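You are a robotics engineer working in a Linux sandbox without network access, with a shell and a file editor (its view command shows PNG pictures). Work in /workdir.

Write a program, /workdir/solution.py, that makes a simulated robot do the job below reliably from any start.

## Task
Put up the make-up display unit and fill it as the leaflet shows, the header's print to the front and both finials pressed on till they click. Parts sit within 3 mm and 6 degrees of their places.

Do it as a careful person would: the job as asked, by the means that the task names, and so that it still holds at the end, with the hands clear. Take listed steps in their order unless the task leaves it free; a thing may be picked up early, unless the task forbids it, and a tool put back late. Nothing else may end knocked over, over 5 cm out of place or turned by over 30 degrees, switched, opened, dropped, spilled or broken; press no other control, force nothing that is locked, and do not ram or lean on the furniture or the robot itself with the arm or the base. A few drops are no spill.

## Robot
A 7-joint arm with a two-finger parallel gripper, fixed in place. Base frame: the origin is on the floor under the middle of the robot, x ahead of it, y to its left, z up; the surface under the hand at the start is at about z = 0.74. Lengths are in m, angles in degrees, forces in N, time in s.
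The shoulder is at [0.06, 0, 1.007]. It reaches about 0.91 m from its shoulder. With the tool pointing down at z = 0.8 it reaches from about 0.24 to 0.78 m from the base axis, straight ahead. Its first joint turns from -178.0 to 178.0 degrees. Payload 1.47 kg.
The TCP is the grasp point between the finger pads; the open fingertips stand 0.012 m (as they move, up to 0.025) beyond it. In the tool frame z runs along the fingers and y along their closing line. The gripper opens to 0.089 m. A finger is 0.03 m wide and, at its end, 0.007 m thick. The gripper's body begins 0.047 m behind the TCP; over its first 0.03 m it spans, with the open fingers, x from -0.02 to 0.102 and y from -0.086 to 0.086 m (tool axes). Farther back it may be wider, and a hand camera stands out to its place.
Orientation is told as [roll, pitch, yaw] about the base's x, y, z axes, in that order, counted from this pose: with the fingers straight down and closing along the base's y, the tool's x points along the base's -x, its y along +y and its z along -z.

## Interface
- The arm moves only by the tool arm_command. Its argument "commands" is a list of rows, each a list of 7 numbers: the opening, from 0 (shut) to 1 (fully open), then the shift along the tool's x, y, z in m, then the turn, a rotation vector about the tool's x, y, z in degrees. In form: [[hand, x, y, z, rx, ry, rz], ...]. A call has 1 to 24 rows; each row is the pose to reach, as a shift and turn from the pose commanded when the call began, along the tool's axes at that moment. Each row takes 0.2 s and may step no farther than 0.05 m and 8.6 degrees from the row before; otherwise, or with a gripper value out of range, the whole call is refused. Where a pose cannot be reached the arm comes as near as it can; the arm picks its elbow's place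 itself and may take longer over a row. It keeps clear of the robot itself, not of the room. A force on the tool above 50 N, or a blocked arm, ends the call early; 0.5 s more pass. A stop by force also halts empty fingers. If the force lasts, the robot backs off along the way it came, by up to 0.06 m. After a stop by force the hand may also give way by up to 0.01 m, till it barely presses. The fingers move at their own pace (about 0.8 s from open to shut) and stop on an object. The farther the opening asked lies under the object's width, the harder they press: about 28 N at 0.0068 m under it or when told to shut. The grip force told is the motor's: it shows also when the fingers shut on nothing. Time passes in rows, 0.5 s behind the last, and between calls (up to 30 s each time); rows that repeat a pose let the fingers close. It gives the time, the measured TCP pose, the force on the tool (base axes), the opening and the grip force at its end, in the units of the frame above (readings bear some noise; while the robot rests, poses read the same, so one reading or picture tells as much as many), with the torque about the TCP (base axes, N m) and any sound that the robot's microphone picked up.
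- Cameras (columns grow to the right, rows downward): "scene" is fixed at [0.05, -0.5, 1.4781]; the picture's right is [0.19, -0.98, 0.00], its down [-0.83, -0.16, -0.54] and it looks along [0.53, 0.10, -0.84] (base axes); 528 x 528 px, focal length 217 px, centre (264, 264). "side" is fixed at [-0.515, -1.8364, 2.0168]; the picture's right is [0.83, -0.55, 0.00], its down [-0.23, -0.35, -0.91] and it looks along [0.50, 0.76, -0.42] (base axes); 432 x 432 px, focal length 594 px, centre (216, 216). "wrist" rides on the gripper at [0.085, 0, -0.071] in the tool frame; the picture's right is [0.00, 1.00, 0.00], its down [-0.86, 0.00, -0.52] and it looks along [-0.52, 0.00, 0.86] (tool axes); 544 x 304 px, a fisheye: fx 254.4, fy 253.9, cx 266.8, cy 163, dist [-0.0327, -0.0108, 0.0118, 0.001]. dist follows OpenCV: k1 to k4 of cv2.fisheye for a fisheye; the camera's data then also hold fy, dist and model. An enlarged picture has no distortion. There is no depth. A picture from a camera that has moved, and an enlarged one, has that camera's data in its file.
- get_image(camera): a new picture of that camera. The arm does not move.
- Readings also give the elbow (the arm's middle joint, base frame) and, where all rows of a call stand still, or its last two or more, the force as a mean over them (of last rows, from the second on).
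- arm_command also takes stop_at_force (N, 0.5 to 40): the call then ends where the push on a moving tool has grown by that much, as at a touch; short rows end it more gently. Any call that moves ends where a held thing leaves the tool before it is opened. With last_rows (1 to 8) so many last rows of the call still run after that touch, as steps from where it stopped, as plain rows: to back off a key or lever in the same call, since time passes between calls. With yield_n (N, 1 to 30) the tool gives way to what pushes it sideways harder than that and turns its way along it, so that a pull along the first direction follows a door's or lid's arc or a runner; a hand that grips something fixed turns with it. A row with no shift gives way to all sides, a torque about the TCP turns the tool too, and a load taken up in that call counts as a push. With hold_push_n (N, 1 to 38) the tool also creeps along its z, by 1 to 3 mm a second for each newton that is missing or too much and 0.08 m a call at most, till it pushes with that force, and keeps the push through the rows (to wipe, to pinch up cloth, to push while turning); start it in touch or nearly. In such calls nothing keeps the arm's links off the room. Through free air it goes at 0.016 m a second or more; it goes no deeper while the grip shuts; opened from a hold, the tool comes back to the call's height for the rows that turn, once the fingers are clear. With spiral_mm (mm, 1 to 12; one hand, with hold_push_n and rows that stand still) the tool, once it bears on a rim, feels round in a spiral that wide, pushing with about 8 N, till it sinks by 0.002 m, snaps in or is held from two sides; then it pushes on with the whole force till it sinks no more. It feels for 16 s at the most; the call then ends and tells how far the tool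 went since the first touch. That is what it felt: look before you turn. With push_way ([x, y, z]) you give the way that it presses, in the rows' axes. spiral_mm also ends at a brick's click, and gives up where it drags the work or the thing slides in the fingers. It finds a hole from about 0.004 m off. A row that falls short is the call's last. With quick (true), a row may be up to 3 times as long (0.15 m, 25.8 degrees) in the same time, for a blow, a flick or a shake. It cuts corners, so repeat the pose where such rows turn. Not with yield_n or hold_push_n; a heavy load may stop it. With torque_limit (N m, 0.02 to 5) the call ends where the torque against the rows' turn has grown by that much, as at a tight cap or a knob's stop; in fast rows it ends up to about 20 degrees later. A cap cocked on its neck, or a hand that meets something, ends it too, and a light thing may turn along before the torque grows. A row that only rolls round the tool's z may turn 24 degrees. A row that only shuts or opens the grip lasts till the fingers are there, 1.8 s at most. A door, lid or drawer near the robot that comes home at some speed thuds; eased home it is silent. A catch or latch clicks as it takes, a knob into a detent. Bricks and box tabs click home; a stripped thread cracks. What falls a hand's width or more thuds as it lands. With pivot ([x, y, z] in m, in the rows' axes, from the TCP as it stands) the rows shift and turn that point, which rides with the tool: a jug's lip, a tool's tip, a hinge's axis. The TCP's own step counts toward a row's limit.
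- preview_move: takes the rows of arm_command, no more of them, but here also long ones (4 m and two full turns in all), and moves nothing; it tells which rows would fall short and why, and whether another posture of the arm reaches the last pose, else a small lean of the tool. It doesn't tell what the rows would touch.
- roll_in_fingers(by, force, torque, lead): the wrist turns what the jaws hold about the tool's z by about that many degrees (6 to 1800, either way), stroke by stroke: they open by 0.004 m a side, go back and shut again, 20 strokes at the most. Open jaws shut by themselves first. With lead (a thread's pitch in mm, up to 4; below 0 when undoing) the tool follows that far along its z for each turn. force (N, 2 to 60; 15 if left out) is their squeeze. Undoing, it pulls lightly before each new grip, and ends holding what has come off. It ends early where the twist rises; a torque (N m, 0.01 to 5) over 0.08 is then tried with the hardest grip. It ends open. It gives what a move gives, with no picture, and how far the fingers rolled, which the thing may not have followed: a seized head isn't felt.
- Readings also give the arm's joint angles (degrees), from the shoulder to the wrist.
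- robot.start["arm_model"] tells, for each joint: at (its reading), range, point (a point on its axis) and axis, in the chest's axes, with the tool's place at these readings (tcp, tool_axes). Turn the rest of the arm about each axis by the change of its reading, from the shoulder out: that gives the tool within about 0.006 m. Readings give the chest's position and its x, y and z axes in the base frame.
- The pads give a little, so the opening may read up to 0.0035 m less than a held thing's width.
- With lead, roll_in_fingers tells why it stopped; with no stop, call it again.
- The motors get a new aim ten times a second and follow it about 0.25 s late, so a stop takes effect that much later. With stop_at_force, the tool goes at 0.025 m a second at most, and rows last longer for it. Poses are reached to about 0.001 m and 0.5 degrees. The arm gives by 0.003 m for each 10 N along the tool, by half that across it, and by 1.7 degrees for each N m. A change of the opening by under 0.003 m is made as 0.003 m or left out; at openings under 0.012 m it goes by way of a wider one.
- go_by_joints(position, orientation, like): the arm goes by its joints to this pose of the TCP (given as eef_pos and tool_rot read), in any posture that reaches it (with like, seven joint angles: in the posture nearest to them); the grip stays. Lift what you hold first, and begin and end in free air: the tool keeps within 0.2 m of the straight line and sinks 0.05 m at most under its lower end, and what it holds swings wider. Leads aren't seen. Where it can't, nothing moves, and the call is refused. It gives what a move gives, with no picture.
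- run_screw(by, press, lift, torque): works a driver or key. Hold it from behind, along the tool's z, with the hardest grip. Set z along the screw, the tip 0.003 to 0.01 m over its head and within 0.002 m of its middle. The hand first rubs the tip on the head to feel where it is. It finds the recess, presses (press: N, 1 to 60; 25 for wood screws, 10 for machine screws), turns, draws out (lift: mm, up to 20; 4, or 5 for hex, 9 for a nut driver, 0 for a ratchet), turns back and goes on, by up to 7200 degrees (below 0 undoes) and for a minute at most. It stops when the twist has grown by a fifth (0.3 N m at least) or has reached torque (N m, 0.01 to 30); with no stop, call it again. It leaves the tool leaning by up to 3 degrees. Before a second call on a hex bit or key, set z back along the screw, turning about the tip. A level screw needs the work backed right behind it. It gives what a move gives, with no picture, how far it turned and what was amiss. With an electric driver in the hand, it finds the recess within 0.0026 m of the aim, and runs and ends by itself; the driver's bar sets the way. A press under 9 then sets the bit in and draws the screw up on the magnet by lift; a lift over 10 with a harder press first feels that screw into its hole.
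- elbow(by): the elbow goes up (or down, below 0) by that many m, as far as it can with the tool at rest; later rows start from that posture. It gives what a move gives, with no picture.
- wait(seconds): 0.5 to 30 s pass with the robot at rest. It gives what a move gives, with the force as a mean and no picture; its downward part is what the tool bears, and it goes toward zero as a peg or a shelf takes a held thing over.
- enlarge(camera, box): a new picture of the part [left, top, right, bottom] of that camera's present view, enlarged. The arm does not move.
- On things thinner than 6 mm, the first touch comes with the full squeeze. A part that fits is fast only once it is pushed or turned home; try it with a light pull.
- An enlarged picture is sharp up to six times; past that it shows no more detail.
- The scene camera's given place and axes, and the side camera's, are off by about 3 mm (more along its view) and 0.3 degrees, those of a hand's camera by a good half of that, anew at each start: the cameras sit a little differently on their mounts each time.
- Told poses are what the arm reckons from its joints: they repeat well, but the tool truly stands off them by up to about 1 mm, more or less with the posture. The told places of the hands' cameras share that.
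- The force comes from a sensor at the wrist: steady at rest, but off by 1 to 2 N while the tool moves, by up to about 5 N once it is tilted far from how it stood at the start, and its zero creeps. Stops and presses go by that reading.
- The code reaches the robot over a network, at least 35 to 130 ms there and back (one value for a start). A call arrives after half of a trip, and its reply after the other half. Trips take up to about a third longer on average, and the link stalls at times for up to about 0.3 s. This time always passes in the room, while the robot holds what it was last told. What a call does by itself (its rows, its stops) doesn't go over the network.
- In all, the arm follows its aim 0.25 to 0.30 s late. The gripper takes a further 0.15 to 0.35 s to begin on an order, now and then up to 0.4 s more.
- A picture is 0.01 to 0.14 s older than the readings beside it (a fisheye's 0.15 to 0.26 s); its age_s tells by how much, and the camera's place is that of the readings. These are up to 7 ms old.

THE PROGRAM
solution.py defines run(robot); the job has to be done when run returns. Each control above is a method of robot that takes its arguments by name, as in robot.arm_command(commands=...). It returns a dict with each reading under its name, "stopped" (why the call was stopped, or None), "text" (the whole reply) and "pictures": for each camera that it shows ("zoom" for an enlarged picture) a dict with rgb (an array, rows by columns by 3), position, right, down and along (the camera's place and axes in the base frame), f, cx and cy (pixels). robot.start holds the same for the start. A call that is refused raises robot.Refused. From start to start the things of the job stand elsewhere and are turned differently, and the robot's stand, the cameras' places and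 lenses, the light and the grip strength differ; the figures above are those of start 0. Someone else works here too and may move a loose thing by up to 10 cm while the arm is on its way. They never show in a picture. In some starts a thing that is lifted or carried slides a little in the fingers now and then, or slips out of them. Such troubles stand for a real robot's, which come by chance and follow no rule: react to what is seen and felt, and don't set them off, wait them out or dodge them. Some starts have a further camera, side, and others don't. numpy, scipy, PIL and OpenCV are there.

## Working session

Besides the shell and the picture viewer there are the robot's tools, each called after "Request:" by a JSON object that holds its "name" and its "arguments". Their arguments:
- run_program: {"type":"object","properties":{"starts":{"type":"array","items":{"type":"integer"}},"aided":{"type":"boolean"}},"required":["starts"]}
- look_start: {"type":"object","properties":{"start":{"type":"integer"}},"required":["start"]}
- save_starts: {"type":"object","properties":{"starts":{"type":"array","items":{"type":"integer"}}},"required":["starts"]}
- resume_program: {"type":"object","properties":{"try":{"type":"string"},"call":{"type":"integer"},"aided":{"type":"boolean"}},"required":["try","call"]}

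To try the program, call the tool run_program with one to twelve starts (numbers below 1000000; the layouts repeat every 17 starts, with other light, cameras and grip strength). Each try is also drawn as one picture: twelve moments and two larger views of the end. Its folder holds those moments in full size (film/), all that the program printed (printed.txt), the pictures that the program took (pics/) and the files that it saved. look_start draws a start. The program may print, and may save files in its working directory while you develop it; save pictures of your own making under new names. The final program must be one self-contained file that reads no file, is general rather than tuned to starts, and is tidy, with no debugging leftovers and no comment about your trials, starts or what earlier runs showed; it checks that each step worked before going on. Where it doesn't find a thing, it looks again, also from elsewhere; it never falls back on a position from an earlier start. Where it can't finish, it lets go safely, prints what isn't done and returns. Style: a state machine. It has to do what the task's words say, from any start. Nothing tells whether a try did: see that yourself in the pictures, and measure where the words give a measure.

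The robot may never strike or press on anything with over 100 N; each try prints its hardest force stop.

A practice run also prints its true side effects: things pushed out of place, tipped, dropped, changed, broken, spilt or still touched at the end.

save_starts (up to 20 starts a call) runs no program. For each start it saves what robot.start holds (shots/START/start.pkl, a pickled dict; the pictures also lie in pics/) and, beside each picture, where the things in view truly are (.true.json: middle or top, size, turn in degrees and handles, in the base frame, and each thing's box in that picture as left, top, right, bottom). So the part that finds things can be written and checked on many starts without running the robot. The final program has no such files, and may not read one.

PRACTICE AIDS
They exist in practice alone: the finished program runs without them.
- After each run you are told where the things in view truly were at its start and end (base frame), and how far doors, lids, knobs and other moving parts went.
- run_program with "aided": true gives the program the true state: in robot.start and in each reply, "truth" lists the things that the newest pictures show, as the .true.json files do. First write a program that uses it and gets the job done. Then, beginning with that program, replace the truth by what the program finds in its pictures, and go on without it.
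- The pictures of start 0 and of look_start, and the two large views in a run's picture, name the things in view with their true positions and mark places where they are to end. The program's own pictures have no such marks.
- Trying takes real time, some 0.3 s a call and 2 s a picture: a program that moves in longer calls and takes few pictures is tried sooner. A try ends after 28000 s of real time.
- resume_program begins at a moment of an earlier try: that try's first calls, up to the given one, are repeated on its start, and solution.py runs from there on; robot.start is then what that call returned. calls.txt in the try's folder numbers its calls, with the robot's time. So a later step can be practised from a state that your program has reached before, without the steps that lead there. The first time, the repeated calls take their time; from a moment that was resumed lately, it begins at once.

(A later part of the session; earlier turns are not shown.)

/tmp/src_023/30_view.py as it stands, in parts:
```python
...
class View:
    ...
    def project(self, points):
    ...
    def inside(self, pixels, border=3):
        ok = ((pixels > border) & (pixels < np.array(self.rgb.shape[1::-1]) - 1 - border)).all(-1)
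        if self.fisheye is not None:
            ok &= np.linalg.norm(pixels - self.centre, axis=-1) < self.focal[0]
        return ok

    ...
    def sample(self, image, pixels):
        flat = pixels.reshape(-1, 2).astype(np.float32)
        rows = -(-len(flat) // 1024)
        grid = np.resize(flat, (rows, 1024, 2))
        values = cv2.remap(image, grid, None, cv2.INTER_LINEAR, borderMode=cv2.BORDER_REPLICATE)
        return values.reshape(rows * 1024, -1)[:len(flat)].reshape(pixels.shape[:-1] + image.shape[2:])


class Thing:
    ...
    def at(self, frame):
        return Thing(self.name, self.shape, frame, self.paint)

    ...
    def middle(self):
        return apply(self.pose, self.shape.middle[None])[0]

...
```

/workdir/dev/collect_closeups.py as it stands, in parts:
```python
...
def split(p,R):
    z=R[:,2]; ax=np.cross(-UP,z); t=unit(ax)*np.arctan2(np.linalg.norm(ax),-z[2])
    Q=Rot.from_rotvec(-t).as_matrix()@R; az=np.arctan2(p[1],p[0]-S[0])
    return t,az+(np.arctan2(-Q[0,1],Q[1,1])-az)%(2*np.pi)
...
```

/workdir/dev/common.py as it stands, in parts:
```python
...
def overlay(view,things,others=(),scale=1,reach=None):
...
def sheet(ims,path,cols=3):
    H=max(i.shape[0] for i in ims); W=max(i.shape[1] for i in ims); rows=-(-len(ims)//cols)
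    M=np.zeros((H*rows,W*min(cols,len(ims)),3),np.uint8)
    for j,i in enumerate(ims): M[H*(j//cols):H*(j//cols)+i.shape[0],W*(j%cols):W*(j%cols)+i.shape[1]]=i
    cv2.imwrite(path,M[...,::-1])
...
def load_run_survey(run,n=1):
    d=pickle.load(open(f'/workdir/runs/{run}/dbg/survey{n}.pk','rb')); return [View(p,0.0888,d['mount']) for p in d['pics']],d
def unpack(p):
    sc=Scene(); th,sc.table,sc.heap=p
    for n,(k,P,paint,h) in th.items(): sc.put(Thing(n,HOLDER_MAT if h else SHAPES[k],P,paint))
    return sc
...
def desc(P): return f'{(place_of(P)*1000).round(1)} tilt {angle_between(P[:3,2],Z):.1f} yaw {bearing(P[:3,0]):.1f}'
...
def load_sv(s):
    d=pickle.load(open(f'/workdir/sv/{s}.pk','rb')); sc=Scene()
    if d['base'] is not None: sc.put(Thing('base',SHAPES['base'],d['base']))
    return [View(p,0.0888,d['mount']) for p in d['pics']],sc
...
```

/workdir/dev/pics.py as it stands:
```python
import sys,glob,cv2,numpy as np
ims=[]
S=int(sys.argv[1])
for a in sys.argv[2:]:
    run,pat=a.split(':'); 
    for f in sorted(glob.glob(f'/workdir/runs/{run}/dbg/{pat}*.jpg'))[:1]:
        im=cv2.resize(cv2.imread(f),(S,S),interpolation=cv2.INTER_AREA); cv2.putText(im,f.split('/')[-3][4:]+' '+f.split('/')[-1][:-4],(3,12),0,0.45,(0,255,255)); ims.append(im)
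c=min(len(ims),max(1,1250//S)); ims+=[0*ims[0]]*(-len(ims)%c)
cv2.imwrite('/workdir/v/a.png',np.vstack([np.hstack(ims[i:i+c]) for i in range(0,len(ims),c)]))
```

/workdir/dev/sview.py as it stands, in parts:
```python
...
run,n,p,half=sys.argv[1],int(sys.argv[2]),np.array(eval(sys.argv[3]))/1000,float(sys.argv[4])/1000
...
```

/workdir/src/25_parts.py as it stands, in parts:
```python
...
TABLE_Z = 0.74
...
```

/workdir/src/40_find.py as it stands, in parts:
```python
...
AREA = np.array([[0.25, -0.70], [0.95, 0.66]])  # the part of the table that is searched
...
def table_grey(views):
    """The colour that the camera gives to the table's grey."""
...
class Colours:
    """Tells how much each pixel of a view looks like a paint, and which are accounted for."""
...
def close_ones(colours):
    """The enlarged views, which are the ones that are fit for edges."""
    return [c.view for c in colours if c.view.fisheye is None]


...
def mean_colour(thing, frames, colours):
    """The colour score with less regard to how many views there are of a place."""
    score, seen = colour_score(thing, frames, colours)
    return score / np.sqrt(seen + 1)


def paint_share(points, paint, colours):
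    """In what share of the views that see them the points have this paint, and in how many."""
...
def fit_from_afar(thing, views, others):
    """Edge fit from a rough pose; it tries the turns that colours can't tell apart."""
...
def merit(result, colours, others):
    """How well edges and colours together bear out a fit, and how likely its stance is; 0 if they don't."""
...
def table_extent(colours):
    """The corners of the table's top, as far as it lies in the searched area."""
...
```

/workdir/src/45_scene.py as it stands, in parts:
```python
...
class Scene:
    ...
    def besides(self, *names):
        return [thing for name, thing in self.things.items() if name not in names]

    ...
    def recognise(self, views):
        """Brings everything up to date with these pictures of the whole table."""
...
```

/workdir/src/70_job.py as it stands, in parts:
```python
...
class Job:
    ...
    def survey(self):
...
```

```bash
cd /workdir && grep -n 'plan right post' runs/028_start27/log.txt | head; N=$(grep -n 'plan right post' runs/028_start27/log.txt | head -1 | cut -d: -f1); sed -n "$N,+75p" runs/028_start27/log.txt | cut -c1-230
```

```text
637:   plan right post -> right post mark 12.3 lean 0 w 0.022 grip [  0.   0. 130.] q7 -33/-11 cpu 0.4
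790:   plan right post -> None mark -0.9 lean 90 w 0.018000000000000002 grip [ 21.   0. 102.] q7 -21/-141 cpu 0.5
797:   plan right post -> None mark 1.8 lean 30 w 0.022 grip [  0. -15. 134.] q7 17/-61 cpu 0.9
861:   plan right post -> None mark 4.5 lean 90 w 0.022 grip [ -0.  18. 102.] q7 -20/137 cpu 1.9
868:   plan right post -> None mark 0.1 lean 75 w 0.022 grip [  0. -21. 107.] q7 -26/-140 cpu 0.7
   plan right post -> right post mark 12.3 lean 0 w 0.022 grip [  0.   0. 130.] q7 -33/-11 cpu 0.4
== approach after #453 right post
#454 arm_command {'n': 1, 'last': [0.3483, 0.0, 0.0, -0.008, 0.0, 0.0, 0.0]} -> t642.1 p[0.6491, 0.0837, 0.9384] r[0.0, -0.1, 178.6] F[-0.4, 0.4, -0.2] w0.0313 q[-8, 27, 21, 87, -10, 68, 16] stop=None | joints allow a turn about t
#455 elbow {'by': 0.2} -> t643.0 p[0.6493, 0.0836, 0.9384] r[0.0, 0.0, 178.5] F[-0.5, 0.5, -0.3] w0.0313 q[-8, 27, 21, 87, -10, 68, 16] stop=None | out of reach, approached as far as the arm can: row 1
#456 arm_command {'n': 14, 'last': [0.3483, -0.0131, 0.5022, 0.0048, -1.5514, 2.3029, 2.4748]} -> t646.4 p[0.6224, -0.4184, 0.9311] r[1.1, 2.2, 175.8] F[0.1, 0.3, -0.2] w0.0313 q[-40, 53, 7, 45, -5, 80, -31] stop=None | mean force
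#457 get_image 
   watch low: purple lipstick 0.29/0.33 e0.76/35
#458 enlarge [194, 79, 336, 221]
   locate right post [ 623.6 -418.3  747.9] tilt 0.1 yaw -93.6 moved [ 0.6 -0.  -0.1] share 0.90/0.90/141
== grasp after #458 right post
#459 arm_command {'n': 1, 'last': [0.3483, 0.0011, -0.0006, 0.0057, -0.2572, -0.2344, -0.6675]} -> t647.4 p[0.6239, -0.4179, 0.9262] r[1.5, 1.9, 176.4] F[0.0, 0.4, -0.3] w0.0313 q[-39, 53, 7, 45, -6, 80, -31] stop=None | joints al
#460 arm_command {'stop_at_force': 6.0, 'n': 11, 'last': [0.3483, -0.0018, -0.0011, 0.0483, 1.4081, -1.9343, -0.0681]} -> t650.2 p[0.6237, -0.4181, 0.8768] r[0.3, 0.0, 176.4] F[-0.6, 0.4, 0.0] w0.0313 q[-39, 57, 6, 46, -6, 77, -31
#461 arm_command {'n': 1, 'last': [0.0, 0.0, 0.0, 0.0, 0.0, 0.0, 0.0]} -> t651.4 p[0.6237, -0.4181, 0.8771] r[0.3, 0.0, 176.4] F[-0.1, 0.5, -0.1] w0.0219 q[-39, 57, 6, 46, -6, 77, -31] stop=None | mean force: [-0.29, 0.43, -0.39] 
== carry after #461 right post
#462 arm_command {'n': 4, 'last': [0.0, -0.0012, -0.0006, -0.025, -0.3333, 0.5157, 0.0027]} -> t652.8 p[0.6222, -0.4175, 0.9021] r[0.6, 0.4, 176.4] F[-0.5, 0.4, -0.7] w0.0219 q[-39, 55, 6, 45, -6, 80, -31] stop=None | joints allow
#463 arm_command {'n': 10, 'last': [0.0, 0.0026, -0.2921, -0.0279, 0.6079, -0.354, -2.1038]} -> t655.5 p[0.6407, -0.1281, 0.9284] r[0.9, 0.2, 178.5] F[-0.7, -4.0, -0.6] w0.024 q[-24, 26, 14, 89, -8, 65, -6] stop=None | mean force:
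#464 get_image 
== align after #464 right post
#465 enlarge [166, 91, 366, 291]
   held foot shift [0. 0. 0.] turn [0. 0. 0.] share 0.34/0.26/105 ok=False
   locate base [578.4 -18.9 739.8] tilt 0.0 yaw -91.3 moved [ 0.6  0.2 -0.3] share 0.69/0.55/72
#466 arm_command {'n': 1, 'last': [0.0, 0.0032, -0.0027, -0.0, 0.9004, -0.1635, -0.2052]} -> t657.5 p[0.644, -0.1249, 0.9287] r[0.2, -0.1, 178.7] F[-1.3, -3.8, 0.3] w0.0243 q[-24, 27, 14, 88, -8, 66, -6] stop=None | joints allow a
#467 arm_command {'stop_at_force': 6.0, 'n': 4, 'last': [0.0, -0.0, 0.0005, 0.0089, 0.2, 0.1349, -0.0036]} -> t658.9 p[0.6458, -0.1254, 0.9216] r[-0.1, 0.3, 178.7] F[0.0, -3.4, 1.6] w0.0243 q[-24, 28, 14, 88, -7, 65, -6] stop=None
#468 enlarge [171, 98, 365, 292]
   held foot shift [0. 0. 0.] turn [0. 0. 0.] share 0.27/0.10/107 ok=False
   locate base [578.5 -18.8 739.9] tilt 0.1 yaw -91.4 moved [0.2 0.1 0.1] share 0.65/0.41/67
#469 arm_command {'n': 6, 'last': [0.0, 0.0002, -0.0001, -0.045, -0.0, -0.0, 0.0]} -> t661.7 p[0.6455, -0.124, 0.9637] r[-1.3, 0.1, 178.8] F[-0.4, 0.4, -1.0] w0.0243 q[-24, 26, 15, 83, -6, 71, -8] stop=None | mean force: [-0.29, 0
#470 enlarge [163, 82, 373, 292]
   held foot shift [0. 0. 0.] turn [0. 0. 0.] share 0.27/0.22/107 ok=False
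   locate base [578.7 -18.9 740. ] tilt 0.0 yaw -91.5 moved [ 0.1 -0.1  0.1] share 0.63/0.43/112
#471 arm_command {'n': 1, 'last': [0.0, -0.0015, 0.0016, -0.0, -1.3003, -0.0622, 0.2579]} -> t663.6 p[0.6441, -0.1257, 0.9643] r[0.1, 0.3, 178.8] F[0.0, 0.4, -0.8] w0.0243 q[-24, 26, 15, 84, -7, 71, -7] stop=None | joints allow a 
#472 arm_command {'stop_at_force': 6.0, 'n': 11, 'last': [0.0, -0.0003, -0.0002, 0.0444, 0.0992, -0.2653, 0.2569]} -> t666.4 p[0.6437, -0.1261, 0.9203] r[-0.2, -0.1, 178.3] F[-0.3, 0.2, -0.4] w0.0243 q[-23, 28, 14, 88, -7, 65, -6]
#473 enlarge [170, 95, 366, 291]
   held foot shift [0. 0. 0.] turn [0. 0. 0.] share 0.30/0.11/107 ok=False
   locate base [578.2 -18.7 740.1] tilt 0.2 yaw -91.4 moved [-0.4  0.2  0. ] share 0.68/0.45/68
== insert after #473 right post
#474 arm_command {'stop_at_force': 6.0, 'n': 22, 'last': [0.0, 0.0005, -0.0002, 0.0421, 0.0002, 0.0, -0.3448]} -> t670.7 p[0.6439, -0.1285, 0.9018] r[0.8, 0.0, 178.6] F[0.3, -2.6, 0.3] w0.0243 q[-23, 28, 13, 90, -8, 62, -6] stop=s
#475 arm_command {'hold_push_n': 12, 'spiral_mm': 3, 'push_way': [-0.0, -0.01396218033914527, 0.9999025240093041], 'n': 4, 'last': [0.0, 0.0, 0.0, 0.0, 0.0, 0.0, 0.0]} -> t687.9 p[0.6428, -0.1282, 0.9018] r[0.3, 0.7, 178.3] F[0.7,
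#476 arm_command {'n': 5, 'last': [0.0, 0.0003, 0.0001, -0.0229, 0.0, -0.0, 0.0]} -> t689.5 p[0.6409, -0.1292, 0.9182] r[-0.3, -0.2, 178.8] F[0.0, 0.3, -1.2] w0.0243 q[-23, 27, 13, 89, -6, 65, -8] stop=None | mean force: [-0.21, 0
#477 arm_command {'n': 3, 'last': [0.0, 0.0019, -0.0011, -0.0066, -0.6022, 0.9, 0.5]} -> t690.8 p[0.6427, -0.1282, 0.9254] r[0.5, 1.1, 178.2] F[-0.5, 0.0, -0.8] w0.0243 q[-23, 26, 13, 90, -7, 64, -6] stop=None | mean force: [-0.2,
== align after #477 right post
#478 enlarge [167, 95, 363, 291]
   held foot shift [0. 0. 0.] turn [0. 0. 0.] share 0.22/0.08/107 ok=False
   locate base [578.9 -18.  739.9] tilt 0.0 yaw -91.5 moved [ 0.6  0.6 -0.2] share 0.70/0.58/69
#479 arm_command {'n': 1, 'last': [0.0, 0.0012, -0.0034, -0.0, 0.5027, -1.0639, -0.2826]} -> t692.6 p[0.6441, -0.1249, 0.9248] r[0.4, -0.1, 178.8] F[0.0, 0.2, -0.7] w0.0243 q[-22, 27, 13, 88, -7, 65, -7] stop=None | joints allow a
#480 arm_command {'stop_at_force': 6.0, 'n': 4, 'last': [0.0, -0.0001, -0.0001, 0.005, 0.4002, 0.1338, 0.3225]} -> t694.0 p[0.6444, -0.1251, 0.9198] r[-0.4, -0.2, 178.7] F[0.2, 0.1, -0.5] w0.0243 q[-22, 28, 13, 88, -6, 65, -7] sto
#481 enlarge [170, 96, 366, 292]
   held foot shift [0. 0. 0.] turn [0. 0. 0.] share 0.22/0.11/107 ok=False
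   locate base [578.8 -18.5 740.1] tilt 0.1 yaw -91.5 moved [-0.  -0.4  0.2] share 0.67/0.46/68
#482 arm_command {'n': 6, 'last': [0.0, -0.0002, -0.0003, -0.045, -0.0, 0.0, -0.0]} -> t696.9 p[0.6441, -0.1243, 0.9649] r[-0.4, -0.2, 178.7] F[-0.4, 0.1, -0.7] w0.0243 q[-22, 26, 13, 83, -6, 72, -7] stop=None | mean force: [-0.36
#483 enlarge [162, 80, 374, 292]
   held foot shift [0. 0. 0.] turn [0. 0. 0.] share 0.26/0.22/107 ok=False
   locate base [578.7 -18.5 740. ] tilt 0.0 yaw -91.6 moved [-0.1  0.  -0.1] share 0.68/0.54/110
#484 arm_command {'n': 1, 'last': [0.0, 0.0003, 0.0019, -0.0, -0.0002, 0.0, 0.2527]} -> t698.9 p[0.6436, -0.1269, 0.9647] r[-0.4, -0.2, 178.2] F[-0.1, -0.1, -1.0] w0.0243 q[-22, 26, 13, 83, -6, 72, -7] stop=None | joints allow a t
#485 arm_command {'stop_at_force': 6.0, 'n': 12, 'last': [0.0, 0.0009, -0.0004, 0.0448, -0.0019, -0.0035, -0.2473]} -> t701.9 p[0.6445, -0.1264, 0.9199] r[-0.4, -0.2, 178.2] F[-0.1, 0.1, -1.1] w0.0243 q[-22, 28, 12, 88, -6, 65, -7
#486 enlarge [170, 96, 366, 292]
   held foot shift [0. 0. 0.] turn [0. 0. 0.] share 0.27/0.11/107 ok=False
   locate base [578.6 -18.6 740. ] tilt 0.1 yaw -91.4 moved [-0.1 -0.2 -0. ] share 0.69/0.45/67
== insert after #486 right post
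#487 arm_command {'stop_at_force': 6.0, 'n': 22, 'last': [0.0, 0.0002, 0.0001, 0.0416, 0.0002, 0.0, -0.3887]} -> t706.1 p[0.645, -0.1281, 0.902] r[0.3, -0.1, 178.5] F[-0.2, -2.2, 0.4] w0.0243 q[-22, 29, 12, 90, -7, 62, -7] stop=st
#488 arm_command {'hold_push_n': 12, 'spiral_mm': 3, 'push_way': [0.0017453283658983088, -0.005235955856592641, 0.9999847691815926], 'n': 4, 'last': [0.0, 0.0, 0.0, 0.0, 0.0, 0.0, 0.0]} -> t723.3 p[0.646, -0.128, 0.9022] r[0.0, 0.
#489 arm_command {'n': 5, 'last': [0.0, 0.0, 0.0, -0.0226, 0.0, 0.0, 0.0]} -> t724.9 p[0.6454, -0.1282, 0.9185] r[-0.4, -0.1, 179.4] F[-0.1, 0.2, -0.9] w0.0243 q[-22, 28, 11, 88, -5, 65, -8] stop=None | mean force: [-0.25, 0.19, -
#490 arm_command {'n': 3, 'last': [0.0, 0.0006, -0.0002, -0.0063, -0.4003, 0.0986, -0.4003]} -> t726.1 p[0.646, -0.1284, 0.9246] r[0.3, 0.0, 179.8] F[0.1, 0.4, -0.8] w0.0243 q[-21, 28, 11, 88, -6, 65, -8] stop=None | mean force: [
== align after #490 right post
#491 enlarge [167, 96, 363, 292]
   held foot shift [0. 0. 0.] turn [0. 0. 0.] share 0.26/0.13/107 ok=False
   locate base [578.8 -18.2 740.1] tilt 0.1 yaw -91.5 moved [0.2 0.5 0.1] share 0.73/0.61/69
#492 arm_command {'n': 1, 'last': [0.0, -0.0018, -0.0042, -0.0002, -0.0008, -0.0, 1.2627]} -> t728.0 p[0.6442, -0.1243, 0.9241] r[0.2, 0.0, 178.5] F[0.1, 0.6, -0.7] w0.0243 q[-21, 27, 11, 88, -6, 65, -7] stop=None | joints allow a
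#493 arm_command {'stop_at_force': 6.0, 'n': 3, 'last': [0.0, 0.0, -0.0001, 0.0043, -0.1007, 0.0068, -0.0373]} -> t729.2 p[0.6443, -0.1242, 0.9198] r[0.2, 0.0, 178.5] F[0.1, 0.5, -1.0] w0.0243 q[-21, 27, 11, 89, -6, 64, -7] stop=N
#494 enlarge [170, 96, 366, 292]
   held foot shift [0. 0. 0.] turn [0. 0. 0.] share 0.27/0.10/107 ok=False
   locate base [578.8 -18.3 740. ] tilt 0.1 yaw -91.4 moved [-0.  -0.1 -0.1] share 0.70/0.51/67
#495 arm_command {'n': 6, 'last': [0.0, 0.0, 0.0002, -0.045, 0.0, 0.0, 0.0]} -> t731.8 p[0.6443, -0.1242, 0.9655] r[0.2, 0.0, 178.5] F[0.0, 0.3, -1.0] w0.0243 q[-21, 26, 11, 84, -5, 71, -7] stop=None | mean force: [0.05, 0.12, -0.
#496 enlarge [162, 80, 374, 292]
   held foot shift [0. 0. 0.] turn [0. 0. 0.] share 0.27/0.21/107 ok=False
   locate base [578.7 -18.6 740. ] tilt 0.1 yaw -91.5 moved [-0.  -0.3  0. ] share 0.69/0.57/110
```

```bash
cd /workdir && grep -E '^#463 ' runs/028_start27/log.txt | cut -c1-900; grep -E '^#462 ' runs/028_start27/log.txt | cut -c1-900;  python3 dev/pics.py 410 028_start27:0458 028_start27:0465_held 028_start27:0470_held; N=$(grep -n 'doesn.t go into' runs/028_start27/log.txt | head -1 | cut -d: -f1); sed -n "$N,\$p" runs/028_start27/log.txt | grep -E '^(==|!!|   plan|   locate|   held|     right post)' | cut -c1-150 | head -50
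```

```text
#463 arm_command {'n': 10, 'last': [0.0, 0.0026, -0.2921, -0.0279, 0.6079, -0.354, -2.1038]} -> t655.5 p[0.6407, -0.1281, 0.9284] r[0.9, 0.2, 178.5] F[-0.7, -4.0, -0.6] w0.024 q[-24, 26, 14, 89, -8, 65, -6] stop=None | mean force: [-1.01, -3.96, -0.06] joints allow a turn about the tool's z of: [190.0, -190.0]
#462 arm_command {'n': 4, 'last': [0.0, -0.0012, -0.0006, -0.025, -0.3333, 0.5157, 0.0027]} -> t652.8 p[0.6222, -0.4175, 0.9021] r[0.6, 0.4, 176.4] F[-0.5, 0.4, -0.7] w0.0219 q[-39, 55, 6, 45, -6, 80, -31] stop=None | joints allow a turn about the tool's z of: [220.0, -150.0]
!! TROUBLE the right post doesn't go into its seat
== recover after #503 right post
== put_back after #504 right post
   held foot shift [0. 0. 0.] turn [0. 0. 0.] share 0.14/0.08/107 ok=False
== recover after #509 right post
== survey after #509 
     right post [ 384.5 -617.2  768.9] tilt 96.3 yaw 76.7
== choose after #540 
   plan right post -> None mark -0.9 lean 90 w 0.018000000000000002 grip [ 21.   0. 102.] q7 -21/-141 cpu 0.5
== approach after #540 right post
   locate right post [ 521.8 -630.6  753.1] tilt 79.4 yaw 92.1 moved [-1.7 -4.8  4.9] share 0.05/0.04/42
== choose after #543 right post
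   plan right post -> None mark 1.8 lean 30 w 0.022 grip [  0. -15. 134.] q7 17/-61 cpu 0.9
== approach after #543 right post
   locate right post [ 521.8 -630.6  753.1] tilt 79.4 yaw 92.1 moved [0. 0. 0.] share 0.11/0.07/131
!! TROUBLE the right post isn't where it was
== recover after #547 right post
== survey after #547 
     right post [ 509.9 -615.   774.1] tilt 90.0 yaw 89.9
== choose after #577 
   plan right post -> None mark 4.5 lean 90 w 0.022 grip [ -0.  18. 102.] q7 -20/137 cpu 1.9
== approach after #577 right post
   locate right post [ 382.7 -619.5  775.9] tilt 90.5 yaw 89.9 moved [13.8 -5.1  1.1] share 0.74/0.52/66
== choose after #580 right post
   plan right post -> None mark 0.1 lean 75 w 0.022 grip [  0. -21. 107.] q7 -26/-140 cpu 0.7
== approach after #580 right post
   locate right post [ 382.7 -619.5  775.9] tilt 90.5 yaw 89.9 moved [0. 0. 0.] share 0.07/0.05/78
!! TROUBLE the right post isn't where it was
== recover after #583 right post
== survey after #583 
== choose after #667 
== finish after #667 
```

View /workdir/v/a.png

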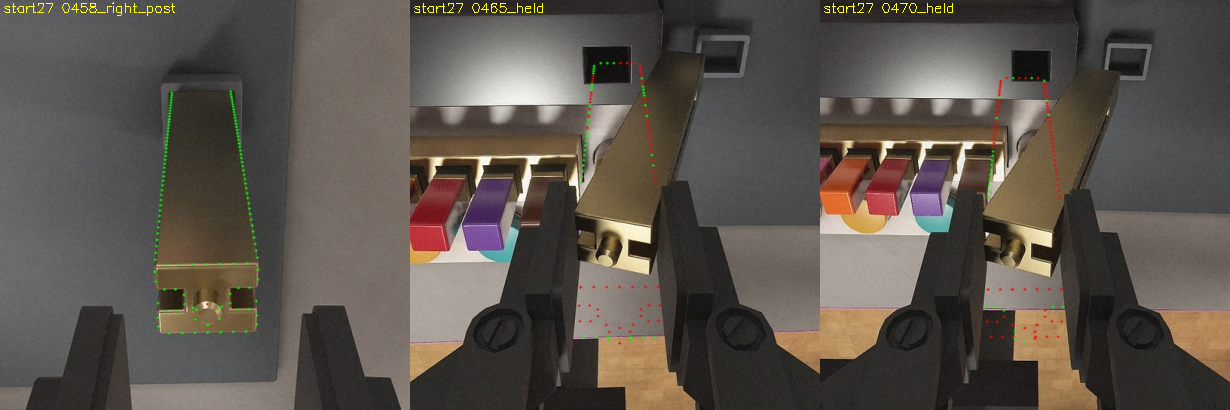

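```bash
cd /workdir && python3 - <<'EOF'
import glob,re,numpy as np
for f in sorted(glob.glob('runs/0[12]*/log.txt')):
    if int(f[5:8])<14: continue
    name=st=None
    for l in open(f):
        if l.startswith('=='): p=l.split(); st=p[1]; name=' '.join(p[4:])
        m=re.match(r'\s+held foot shift \[(.*?)\] turn \[(.*?)\] share (\S+) ok=(\w+)',l)
        if m:
            s=np.array(m[1].split(),float); t=np.array(m[2].split(),float)
            if np.linalg.norm(s)>3.5 or np.linalg.norm(t)>3: print(f[5:-8],st,name,s,t,m[3])
EOF
cat dev/sview.py; python3 dev/sview.py 028_start27 survey2 620,-419,768 110
```

```text
020_start10 align brown lipstick [-0.96  0.03  6.06] [-0.07  0.28  0.02] 0.87/0.88/36
020_start7 set_down dark bottle [-0.25  0.07  2.28] [-0.15 -3.11  0.23] 0.80/0.80/62
021_start22 align right finial [ 0.65  0.08 -4.05] [ 1.000e-02 -2.522e+01  0.000e+00] 0.61/0.59/30
022_start15 set_down dark bottle [1.92 0.38 4.48] [-0.01  1.78 -0.01] 0.75/0.72/53
022_start19 align left post [-0.4   0.27  4.96] [-0.06  0.03  0.03] 0.83/0.81/105
022_start23 align purple pot [0.29 0.36 5.01] [-0.02  0.05  0.  ] 0.85/0.87/38
023_start17 put_back orange lipstick [-0.62 -2.09 19.85] [ 1.38 -4.36 -0.21] 0.71/0.65/48
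023_start17 align pink pot [-0.09  0.19  4.14] [ 0.06 -1.92  0.  ] 0.80/0.82/37
023_start27 set_down dark bottle [-0.03  0.82  4.68] [-0.18 -4.16  0.52] 0.88/0.89/74
023_start27 align gold pot [-0.39 -0.02  3.76] [ 0.01 -0.64  0.  ] 0.82/0.83/36
023_start31 put_back light bottle [-1.07  4.13 16.82] [-2.47  0.35  0.02] 0.74/0.74/64
023_start36 align dark bottle [ 0.41 -0.09  3.92] [ 0.02  0.45 -0.  ] 0.81/0.80/49
023_start36 put_back left post [-0.88  0.88 11.88] [-0.37  0.21  0.18] 0.89/0.88/110
023_start36 align right post [-3.33  0.57 15.46] [-0.26  0.02 -0.06] 0.84/0.78/123
023_start40 set_down dark bottle [-3.14 -0.29  3.33] [ 0.34 -3.21 -0.3 ] 0.76/0.71/52
023_start40 align purple pot [-0.85 -0.05  3.67] [-0.02 -3.71 -0.  ] 0.81/0.81/34
024_start40 align right post [-3.28  1.1   5.33] [-0.55 -2.19  0.34] 0.71/0.72/59
027_start27 align header [1.42 0.02 4.74] [-0.07 -0.17 -0.03] 0.95/0.94/69
# usage: sview.py run surveyN x,y,z half_mm  -> crops around a point in every close view (with overlay of the scene after)
exec(open('/workdir/dev/common.py').read())
run,n,p,half=sys.argv[1],int(sys.argv[2]),np.array(eval(sys.argv[3]))/1000,float(sys.argv[4])/1000
views,d=load_run_survey(run,n); ims=[]
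for v in views:
    if v.fisheye is None and v.inside(v.project(p[None]))[0]:
        c=v.project(p[None])[0]; r=int(half*v.focal[0]/np.linalg.norm(p-v.eye))
        im=cv2.getRectSubPix(v.rgb,(2*r,2*r),tuple(float(x) for x in c)); ims.append(cv2.resize(im,(300,300),interpolation=cv2.INTER_CUBIC))
sheet(ims[:8],sys.argv[5] if len(sys.argv)>5 else '/workdir/v/a.png',4)Traceback (most recent call last):
  File "/workdir/dev/sview.py", line 3, in <module>
    run,n,p,half=sys.argv[1],int(sys.argv[2]),np.array(eval(sys.argv[3]))/1000,float(sys.argv[4])/1000
                             ~~~^^^^^^^^^^^^^
ValueError: invalid literal for int() with base 10: 'survey2'
```

```bash
cd /workdir && ls runs/028_start27/dbg/survey*; python3 dev/sview.py 028_start27 2 620,-419,768 110; cat dev/why2.py dev/det2.py dev/common.py
```

```text
runs/028_start27/dbg/survey1.pk
runs/028_start27/dbg/survey2.pk
runs/028_start27/dbg/survey3.pk
runs/028_start27/dbg/survey4.pk
runs/028_start27/dbg/survey5.pk
runs/028_start27/dbg/survey6.pk
exec(open('/workdir/dev/common.py').read())
def relief_im(sc,t,r=130):
    h=Relief(sc).grown(0); c=cells(t.middle); im=cv2.applyColorMap(np.clip((h[c[0]-r:c[0]+r,c[1]-r:c[1]+r][::-1,::-1]-.74)/.1*255,0,255).astype(np.uint8),cv2.COLORMAP_TURBO)[...,::-1].copy()
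    cv2.arrowedLine(im,(r,r),(int(r-50*t.pose[1,2]),int(r-50*t.pose[0,2])),(255,255,255)); return im
if __name__=='__main__':
  ims=[]
  for a in sys.argv[1:]:
    run,pat,name=a.split(':'); sc,d=load_snap(run,pat+'_choose'); t=sc.things[name]
    rel=Relief(sc,t.name); ps=picks(t,rel,180,True)
    print(a,'mid',t.middle.round(3),'axis',t.pose[:3,2].round(2),'picks',len(ps),sorted({h.lean for _,h,_ in ps}),'best %.1f'%max([m for m,_,_ in ps],default=-99))
    ims.append(relief_im(sc,t))
  sheet(ims,'/workdir/v/a.png',4)
exec(open('/workdir/dev/common.py').read())
for s in map(int,sys.argv[1].split(',')):
    vs,sc=load_sv(s); th=truth_things(layout_truth(s)); t0=time.time()
    sc.recognise(vs); t1=time.time(); line=['**MISS '+t.name for t in sc.missing()]
    cols=[Colours(v,sc.grey) for v in vs]; zs=[v for v in vs if v.fisheye is None]
    for f in sc.things.values():
        m=[t for t in th if t.kind==f.kind and t.paint==f.paint]; note=''
        e=fit(f,zs,sc.besides(f.name),0.001,NEAR).share; c=paint_seen(f,cols,sc.besides(f.name))[0]
        if m:
            t=min(m,key=lambda t:np.linalg.norm(t.middle-f.middle)); d=np.linalg.norm(np.array(t.t['centre'])-f.middle)*1000
            if d>3.5 or abs(f.tilt-t.t['tilt'])>4: note+=f'**BAD d{d:.0f} tilt {f.tilt:.0f}/{t.t["tilt"]}'
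        if f.kind=='header' and abs(bearing(f.pose[:3,0])+90)>15: note+=' **yaw %.0f'%bearing(f.pose[:3,0])
        if f.kind=='finial' and (f.tilt>2 or os.environ.get('F')): note+=' %s t%.0f'%((place_of(f.pose)*1000).round().astype(int).tolist(),f.tilt)
        if f.kind!='leaflet' and (note or e<float(os.environ.get('E',.47)) or c<0.25 and f.kind!='header'): line.append(f'{f.name} {e:.2f}/{c:.2f}'+note)
    print(s,'%.0fs'%(t1-t0),'' if sum(t.shape is HOLDER_MAT for t in sc.besides())==1 else '**holders','; '.join(line),flush=True)
    pickle.dump(pack(sc),open(f'/workdir/sv/scene{s}.pkl','wb'))
import pickle,glob,os,sys,time,json
_g=globals()
for f in sorted(glob.glob('/workdir/src/*.py')): exec(compile(open(f).read(),f,'exec'),_g)
np.set_printoptions(precision=4,suppress=True,linewidth=200)
def overlay(view,things,others=(),scale=1,reach=None):
    im=cv2.resize(view.rgb,None,fx=scale,fy=scale,interpolation=cv2.INTER_CUBIC).copy()
    for t in things:
        idx=visible_outline(view,t,[o for o in list(things)+list(others) if o is not t])
        if not len(idx): continue
        m=match_edges(view,t,idx,reach or 0.001)
        for p,w,s,o,px in zip(view.project(m.points),m.weight,m.strength,m.offsets,m.pixel):
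            good=s>0.3 and abs(o)<max(0.0006,px)
            cv2.circle(im,tuple(int(round(x*16)) for x in (p+0.5)*scale-0.5),int(12*max(1,scale*0.7)),(0,255,0) if good else (255,0,0),-1,cv2.LINE_AA,4)
    return im
def sheet(ims,path,cols=3):
    H=max(i.shape[0] for i in ims); W=max(i.shape[1] for i in ims); rows=-(-len(ims)//cols)
    M=np.zeros((H*rows,W*min(cols,len(ims)),3),np.uint8)
    for j,i in enumerate(ims): M[H*(j//cols):H*(j//cols)+i.shape[0],W*(j%cols):W*(j%cols)+i.shape[1]]=i
    cv2.imwrite(path,M[...,::-1])
def load_survey(s,kinds='z',mount=None):
    f=sorted(glob.glob(f'/workdir/runs/00[78]_start{s}/out.pkl'))[-1]
    o=pickle.load(open(f,'rb'))[0]
    tr={}
    for c in o.values():
        for t in c['truth'] or []: tr[(t['name'],tuple(t['centre']))]=t
    return [View(o[f'{k}{j}'],0.0888,CAMERA_MOUNT if mount is None else mount) for k in kinds for j in range(8)],list(tr.values())
def truth_things(tr):
    out=[]
    for t in tr:
        n=t['name']; kind={'tester unit base':'base','lipstick rail':'rail','grooved post':'post'}.get(n,n.split()[-1]); paint=n.split()[0] if kind in('lipstick','pot','bottle') else None
        sh=SHAPES[kind]; th=Thing(n,sh,pose(t['centre'])@turn([0,0,t['yaw']])@pose([0,0,-sh.height/2]),paint); th.t=t; out.append(th)
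    return out
def load_run_survey(run,n=1):
    d=pickle.load(open(f'/workdir/runs/{run}/dbg/survey{n}.pk','rb')); return [View(p,0.0888,d['mount']) for p in d['pics']],d
def unpack(p):
    sc=Scene(); th,sc.table,sc.heap=p
    for n,(k,P,paint,h) in th.items(): sc.put(Thing(n,HOLDER_MAT if h else SHAPES[k],P,paint))
    return sc
def load_snap(run,pat='*_choose',i=0):
    d=pickle.load(open(sorted(glob.glob(f'/workdir/runs/{run}/dbg/{pat}.pkl'))[i],'rb')); sc=unpack(d['scene']); sc.grey=d['grey']; return sc,d
def load_pics(run,kind='zoom'):
    return sorted(glob.glob(f'/workdir/runs/{run}/pics/*_{kind}.json'),key=lambda f:int(os.path.basename(f).split('_')[0]))
def load_view(f,opening=0.0888,mount=None):
    d=json.load(open(f)); d['rgb']=cv2.imread(f[:-5]+'.png')[...,::-1].copy(); return View(d,opening,CAMERA_MOUNT if mount is None else mount)
def desc(P): return f'{(place_of(P)*1000).round(1)} tilt {angle_between(P[:3,2],Z):.1f} yaw {bearing(P[:3,0]):.1f}'
def mdesc(m): d=inverse(CAMERA_MOUNT)@m; return f'{(place_of(d)*1000).round(2)} {turn_of(d).round(2)}'
import re
TRUTH={}
for l in open('/workdir/truth_all.txt'): pass
def first_base(run):
    return unpack(pickle.load(open(f'/workdir/runs/{run}/dbg/survey1.pk','rb'))['scene']).things['base']
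def layout_truth(s):
    out=[];on=False
    for l in open('/workdir/truth_all.txt'):
        if l.startswith('=='): on=int(l.split()[1])==s%17; continue
        m=on and re.match(r'\s+(.*?) (\[.*?\]) (\[.*?\]) (\S+) (\S+)',l)
        if m: out.append(dict(name=m[1],centre=eval(m[2]),yaw=float(m[4]),tilt=float(m[5])))
    return out
def load_sv(s):
    d=pickle.load(open(f'/workdir/sv/{s}.pk','rb')); sc=Scene()
    if d['base'] is not None: sc.put(Thing('base',SHAPES['base'],d['base']))
    return [View(p,0.0888,d['mount']) for p in d['pics']],sc
def pack(sc): return ({n:(t.kind,t.pose,t.paint,t.shape is HOLDER_MAT) for n,t in sc.things.items()},sc.table,sc.heap)
def sv_scene(s): return unpack(pickle.load(open(f'/workdir/sv/scene{s}.pkl','rb')))
```

View /workdir/v/a.png

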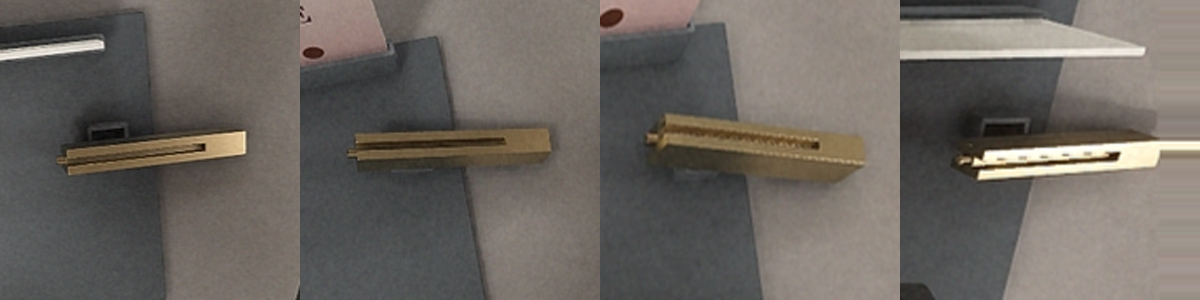

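```bash
cd /workdir && cat > /tmp/s1.py <<'EOF'
exec(open('/workdir/dev/common.py').read())
run=sys.argv[1]; n=int(sys.argv[2]); name=sys.argv[3]
views,d=load_run_survey(run,n); sc=unpack(d['scene'])
_s=search; _rp=rough_poses; _m=merit
def rough_poses(thing,seeds,weights,colours,scene):
    r=_rp(thing,seeds,weights,colours,scene)
    top=seeds[weights.argsort()[::-1][:1]]; 
    print(' seeds',len(seeds),'w',weights.sum().round(1),'near true',weights[np.linalg.norm(seeds[:,:2]-eval(sys.argv[4]),axis=1)<0.08].sum().round(1))
    for f in r:
        res=fit_from_afar(thing.at(f),close_ones(colours),scene.besides())
        print('   rough',(thing.at(f).middle*1000).round(),'tilt %.0f'%thing.at(f).tilt,'col %.2f'%mean_colour(thing,f,colours),'->',(res.thing.middle*1000).round(),'tilt %.0f'%res.thing.tilt,'%.2f/%.2f/%.0f'%res[1:],'merit %.2f'%merit(res,colours,scene.besides()))
    return r
def search(thing,colours,scene):
    print('search',thing.name); r=_s(thing,colours,scene); print(' =>',r and (desc(r.thing.pose),r[1:])); 
    if r: sheet([overlay(v,[r.thing])[::2,::2] for v in close_ones(colours) if v.inside(v.project(r.thing.middle[None]))[0]][:6],'/workdir/v/a.png',3)
    return r
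sc.recognise(views); print(sc.table)
EOF
python3 /tmp/s1.py 028_start27 2 'right post' '[0.62,-0.419]'
```

```text
search second mat
 seeds 15985 w 1667.5 near true 180.7
   rough [582. 267. 744.] tilt 0 col 4.00 -> [583. 268. 745.] tilt 1 0.56/0.43/383 merit 0.00
   rough [586. 269. 744.] tilt 0 col 3.99 -> [583. 269. 745.] tilt 0 0.58/0.43/382 merit 0.00
   rough [ 609. -292.  744.] tilt 0 col 3.25 -> [ 607. -291.  744.] tilt 0 0.52/0.43/354 merit 5.68
 seeds 15985 w 78.2 near true 9.0
   rough [ 609. -292.  744.] tilt 0 col 3.24 -> [ 607. -292.  744.] tilt 0 0.53/0.45/354 merit 5.96
   rough [ 602. -289.  744.] tilt 0 col 3.23 -> [ 607. -291.  744.] tilt 0 0.51/0.43/353 merit 5.60
   rough [ 620. -291.  744.] tilt 0 col 2.61 -> [ 623. -289.  744.] tilt 0 0.15/0.11/344 merit 0.00
 seeds 15985 w 0.3 near true 0.0
   rough [586. 268. 744.] tilt 0 col 3.99 -> [583. 269. 745.] tilt 0 0.57/0.42/380 merit 0.00
   rough [582. 265. 744.] tilt 0 col 3.98 -> [583. 268. 745.] tilt 1 0.51/0.34/377 merit 0.00
   rough [591. 279. 744.] tilt 0 col 3.23 -> [590. 278. 744.] tilt 0 0.11/0.09/306 merit 0.00
 seeds 15985 w 0.0 near true 0.0
   rough [ 611. -293.  744.] tilt 0 col 3.26 -> [ 607. -291.  744.] tilt 0 0.50/0.42/353 merit 5.29
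   rough [ 602. -293.  744.] tilt 0 col 3.23 -> [ 607. -292.  744.] tilt 0 0.52/0.44/354 merit 5.90
   rough [604. 280. 744.] tilt 0 col 3.16 -> [602. 284. 744.] tilt 0 0.20/0.09/322 merit 0.00
 => ('[ 607.  -291.5  740.3] tilt 0.2 yaw -92.0', (np.float64(0.5276947101585621), np.float64(0.4461871122732046), np.float64(354.0)))
search right post
 seeds 285803 w 8492.8 near true 1745.7
   rough [ 450. -646.  749.] tilt 90 col 2.99 -> [ 449. -647.  749.] tilt 89 0.12/0.08/152 merit 0.00
   rough [ 446. -641.  749.] tilt 90 col 2.98 -> [ 447. -641.  749.] tilt 90 0.07/0.06/133 merit 0.00
   rough [ 447. -642.  751.] tilt 90 col 2.96 -> [ 447. -641.  752.] tilt 91 0.08/0.07/171 merit 0.00
   rough [ 456. -630.  755.] tilt 90 col 2.92 -> [ 457. -630.  755.] tilt 90 0.10/0.07/168 merit 0.00
   rough [ 458. -629.  765.] tilt 80 col 2.81 -> [ 457. -628.  765.] tilt 78 0.13/0.09/121 merit 0.00
   rough [ 447. -621.  767.] tilt 98 col 2.77 -> [ 447. -619.  767.] tilt 96 0.25/0.07/258 merit 0.00
 seeds 285803 w 5836.0 near true 1745.7
   rough [ 449. -643.  749.] tilt 90 col 2.98 -> [ 449. -643.  749.] tilt 90 0.09/0.08/173 merit 0.00
   rough [ 456. -642.  749.] tilt 90 col 2.98 -> [ 457. -642.  750.] tilt 90 0.09/0.06/173 merit 0.00
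   rough [ 444. -639.  751.] tilt 90 col 2.96 -> [ 444. -639.  751.] tilt 90 0.08/0.06/177 merit 0.00
   rough [ 449. -624.  763.] tilt 84 col 2.87 -> [ 450. -623.  759.] tilt 84 0.52/0.15/118 merit 1.49
   rough [ 451. -625.  764.] tilt 81 col 2.87 -> [ 452. -622.  765.] tilt 82 0.27/0.10/260 merit 0.00
   rough [ 464. -629.  763.] tilt 102 col 2.83 -> [ 464. -629.  762.] tilt 100 0.13/0.11/130 merit 0.00
 seeds 285803 w 5798.0 near true 1745.7
   rough [ 450. -646.  749.] tilt 90 col 2.99 -> [ 450. -646.  749.] tilt 89 0.11/0.08/151 merit 0.00
   rough [ 448. -642.  749.] tilt 90 col 2.98 -> [ 448. -642.  749.] tilt 91 0.05/0.05/139 merit 0.00
   rough [ 437. -644.  749.] tilt 90 col 2.97 -> [ 437. -644.  749.] tilt 89 0.09/0.05/112 merit 0.00
   rough [ 451. -634.  755.] tilt 92 col 2.93 -> [ 452. -633.  756.] tilt 91 0.08/0.08/306 merit 0.00
   rough [ 453. -623.  765.] tilt 81 col 2.84 -> [ 453. -622.  764.] tilt 82 0.30/0.18/237 merit 0.00
   rough [ 449. -621.  767.] tilt 87 col 2.78 -> [ 450. -619.  766.] tilt 87 0.25/0.08/201 merit 0.00
 seeds 285803 w 5693.1 near true 1745.7
   rough [ 444. -641.  749.] tilt 90 col 2.98 -> [ 444. -641.  748.] tilt 91 0.07/0.07/137 merit 0.00
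   rough [ 445. -644.  749.] tilt 90 col 2.98 -> [ 444. -644.  749.] tilt 90 0.07/0.06/181 merit 0.00
   rough [ 447. -642.  749.] tilt 90 col 2.98 -> [ 448. -641.  750.] tilt 89 0.09/0.06/154 merit 0.00
   rough [ 447. -625.  763.] tilt 92 col 2.84 -> [ 447. -624.  763.] tilt 91 0.08/0.07/188 merit 0.00
   rough [ 447. -621.  769.] tilt 81 col 2.80 -> [ 447. -620.  768.] tilt 80 0.29/0.15/228 merit 0.00
   rough [ 452. -624.  770.] tilt 78 col 2.76 -> [ 452. -624.  771.] tilt 80 0.09/0.08/136 merit 0.00
 => ('[ 526.5 -627.6  749.1] tilt 83.2 yaw -89.1', (np.float64(0.6310172487283464), np.float64(0.246038548778013), np.float64(99.5)))
[[ 0.355 -0.7  ]
 [ 0.945  0.575]]
```

View /workdir/v/a.png

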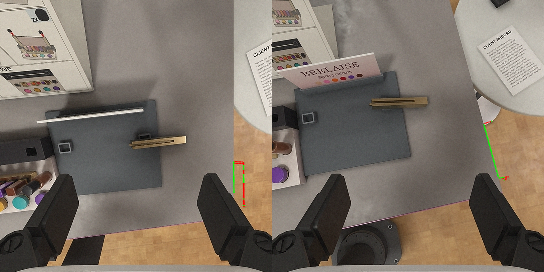

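```bash
cd /workdir && cat > /tmp/t1.py <<'EOF'
exec(open('/workdir/dev/common.py').read())
ims=[]; store={}
def maps(views):
    grey=table_grey(views); colours=[Colours(v,grey) for v in views]
    axes = [np.arange(low, high, 0.005) for low, high in AREA.T]
    grid = np.stack([*np.meshgrid(*axes, indexing="ij"), np.full([len(a) for a in axes], TABLE_Z)], -1)
    wood, seen = paint_share(grid, "floor", colours)
    rgb=sum(c.view.sample(c.view.rgb.astype(np.float32),c.view.project(grid))*c.view.sample(c.free,c.view.project(grid))[...,None] for c in colours)/np.maximum(seen,1)[...,None]
    return wood,seen,rgb,table_extent(colours)
for s in range(1700,1717):
    vs,sc=load_sv(s); store[s]=maps(vs)
for f in sorted(glob.glob('/workdir/runs/02[2-8]*/dbg/survey[12].pk')):
    run=f.split('/')[3]; store[run+f[-4]]=maps(load_run_survey(run,int(f[-4]))[0])
for k,v in store.items(): print(k,(v[3]*1000).round().astype(int).T.tolist(),end='; ')
pickle.dump(store,open('/tmp/woods.pkl','wb'))
for s in list(range(1700,1717))+['028_start272']:
    wood,seen,rgb,ext=store[s]; im=rgb.copy(); im[wood>0.4]=im[wood>0.4]*0.5+[127,0,0]; im=np.ascontiguousarray(im.astype(np.uint8))
    a,b=np.rint((ext-AREA[0])/0.005).astype(int); cv2.rectangle(im,tuple(a[::-1].tolist()),tuple(b[::-1].tolist()),(0,255,0)); ims.append(cv2.resize(im[::-1,::-1],None,fx=1.5,fy=1.5))
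sheet(ims,'/workdir/v/a.png',3)
EOF
python3 /tmp/t1.py
```

```text
1700 [[305, 945], [-700, 475]]; 1701 [[355, 945], [-700, 530]]; 1702 [[305, 945], [-700, 475]]; 1703 [[400, 945], [-700, 575]]; 1704 [[255, 945], [-700, 530]]; 1705 [[305, 945], [-700, 525]]; 1706 [[355, 945], [-700, 475]]; 1707 [[350, 945], [-570, 630]]; 1708 [[405, 945], [-700, 580]]; 1709 [[300, 945], [-575, 630]]; 1710 [[355, 945], [-620, 575]]; 1711 [[260, 945], [-670, 525]]; 1712 [[255, 945], [-700, 475]]; 1713 [[255, 945], [-700, 525]]; 1714 [[305, 945], [-700, 475]]; 1715 [[255, 945], [-625, 575]]; 1716 [[305, 945], [-700, 475]]; 022_start111 [[255, 945], [-675, 525]]; 022_start112 [[485, 945], [-700, 525]]; 022_start121 [[255, 945], [-700, 480]]; 022_start122 [[255, 945], [-700, 480]]; 022_start141 [[305, 945], [-700, 480]]; 022_start142 [[305, 945], [-700, 480]]; 022_start151 [[255, 945], [-700, 580]]; 022_start152 [[255, 945], [-700, 580]]; 022_start191 [[300, 945], [-700, 480]]; 022_start192 [[305, 945], [-700, 480]]; 022_start211 [[255, 945], [-700, 530]]; 022_start212 [[255, 945], [-700, 525]]; 022_start231 [[355, 945], [-700, 480]]; 022_start232 [[355, 945], [-700, 480]]; 023_start171 [[305, 945], [-700, 480]]; 023_start172 [[305, 945], [-700, 480]]; 023_start271 [[355, 945], [-700, 575]]; 023_start272 [[355, 945], [-700, 575]]; 023_start291 [[255, 945], [-700, 475]]; 023_start292 [[255, 945], [-700, 480]]; 023_start311 [[305, 945], [-700, 475]]; 023_start312 [[305, 945], [-700, 480]]; 023_start321 [[250, 945], [-700, 580]]; 023_start322 [[475, 945], [-700, 580]]; 023_start361 [[300, 945], [-700, 475]]; 023_start362 [[530, 945], [-700, 480]]; 023_start401 [[355, 945], [-700, 480]]; 023_start402 [[355, 945], [-700, 480]]; 024_start401 [[355, 945], [-700, 480]]; 024_start402 [[355, 945], [-700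, 475]]; 025_start401 [[355, 945], [-700, 480]]; 025_start402 [[355, 945], [-700, 480]]; 026_start171 [[305, 945], [-700, 480]]; 027_start271 [[355, 945], [-700, 575]]; 028_start271 [[355, 945], [-700, 575]]; 028_start272 [[355, 945], [-700, 575]]; 
```

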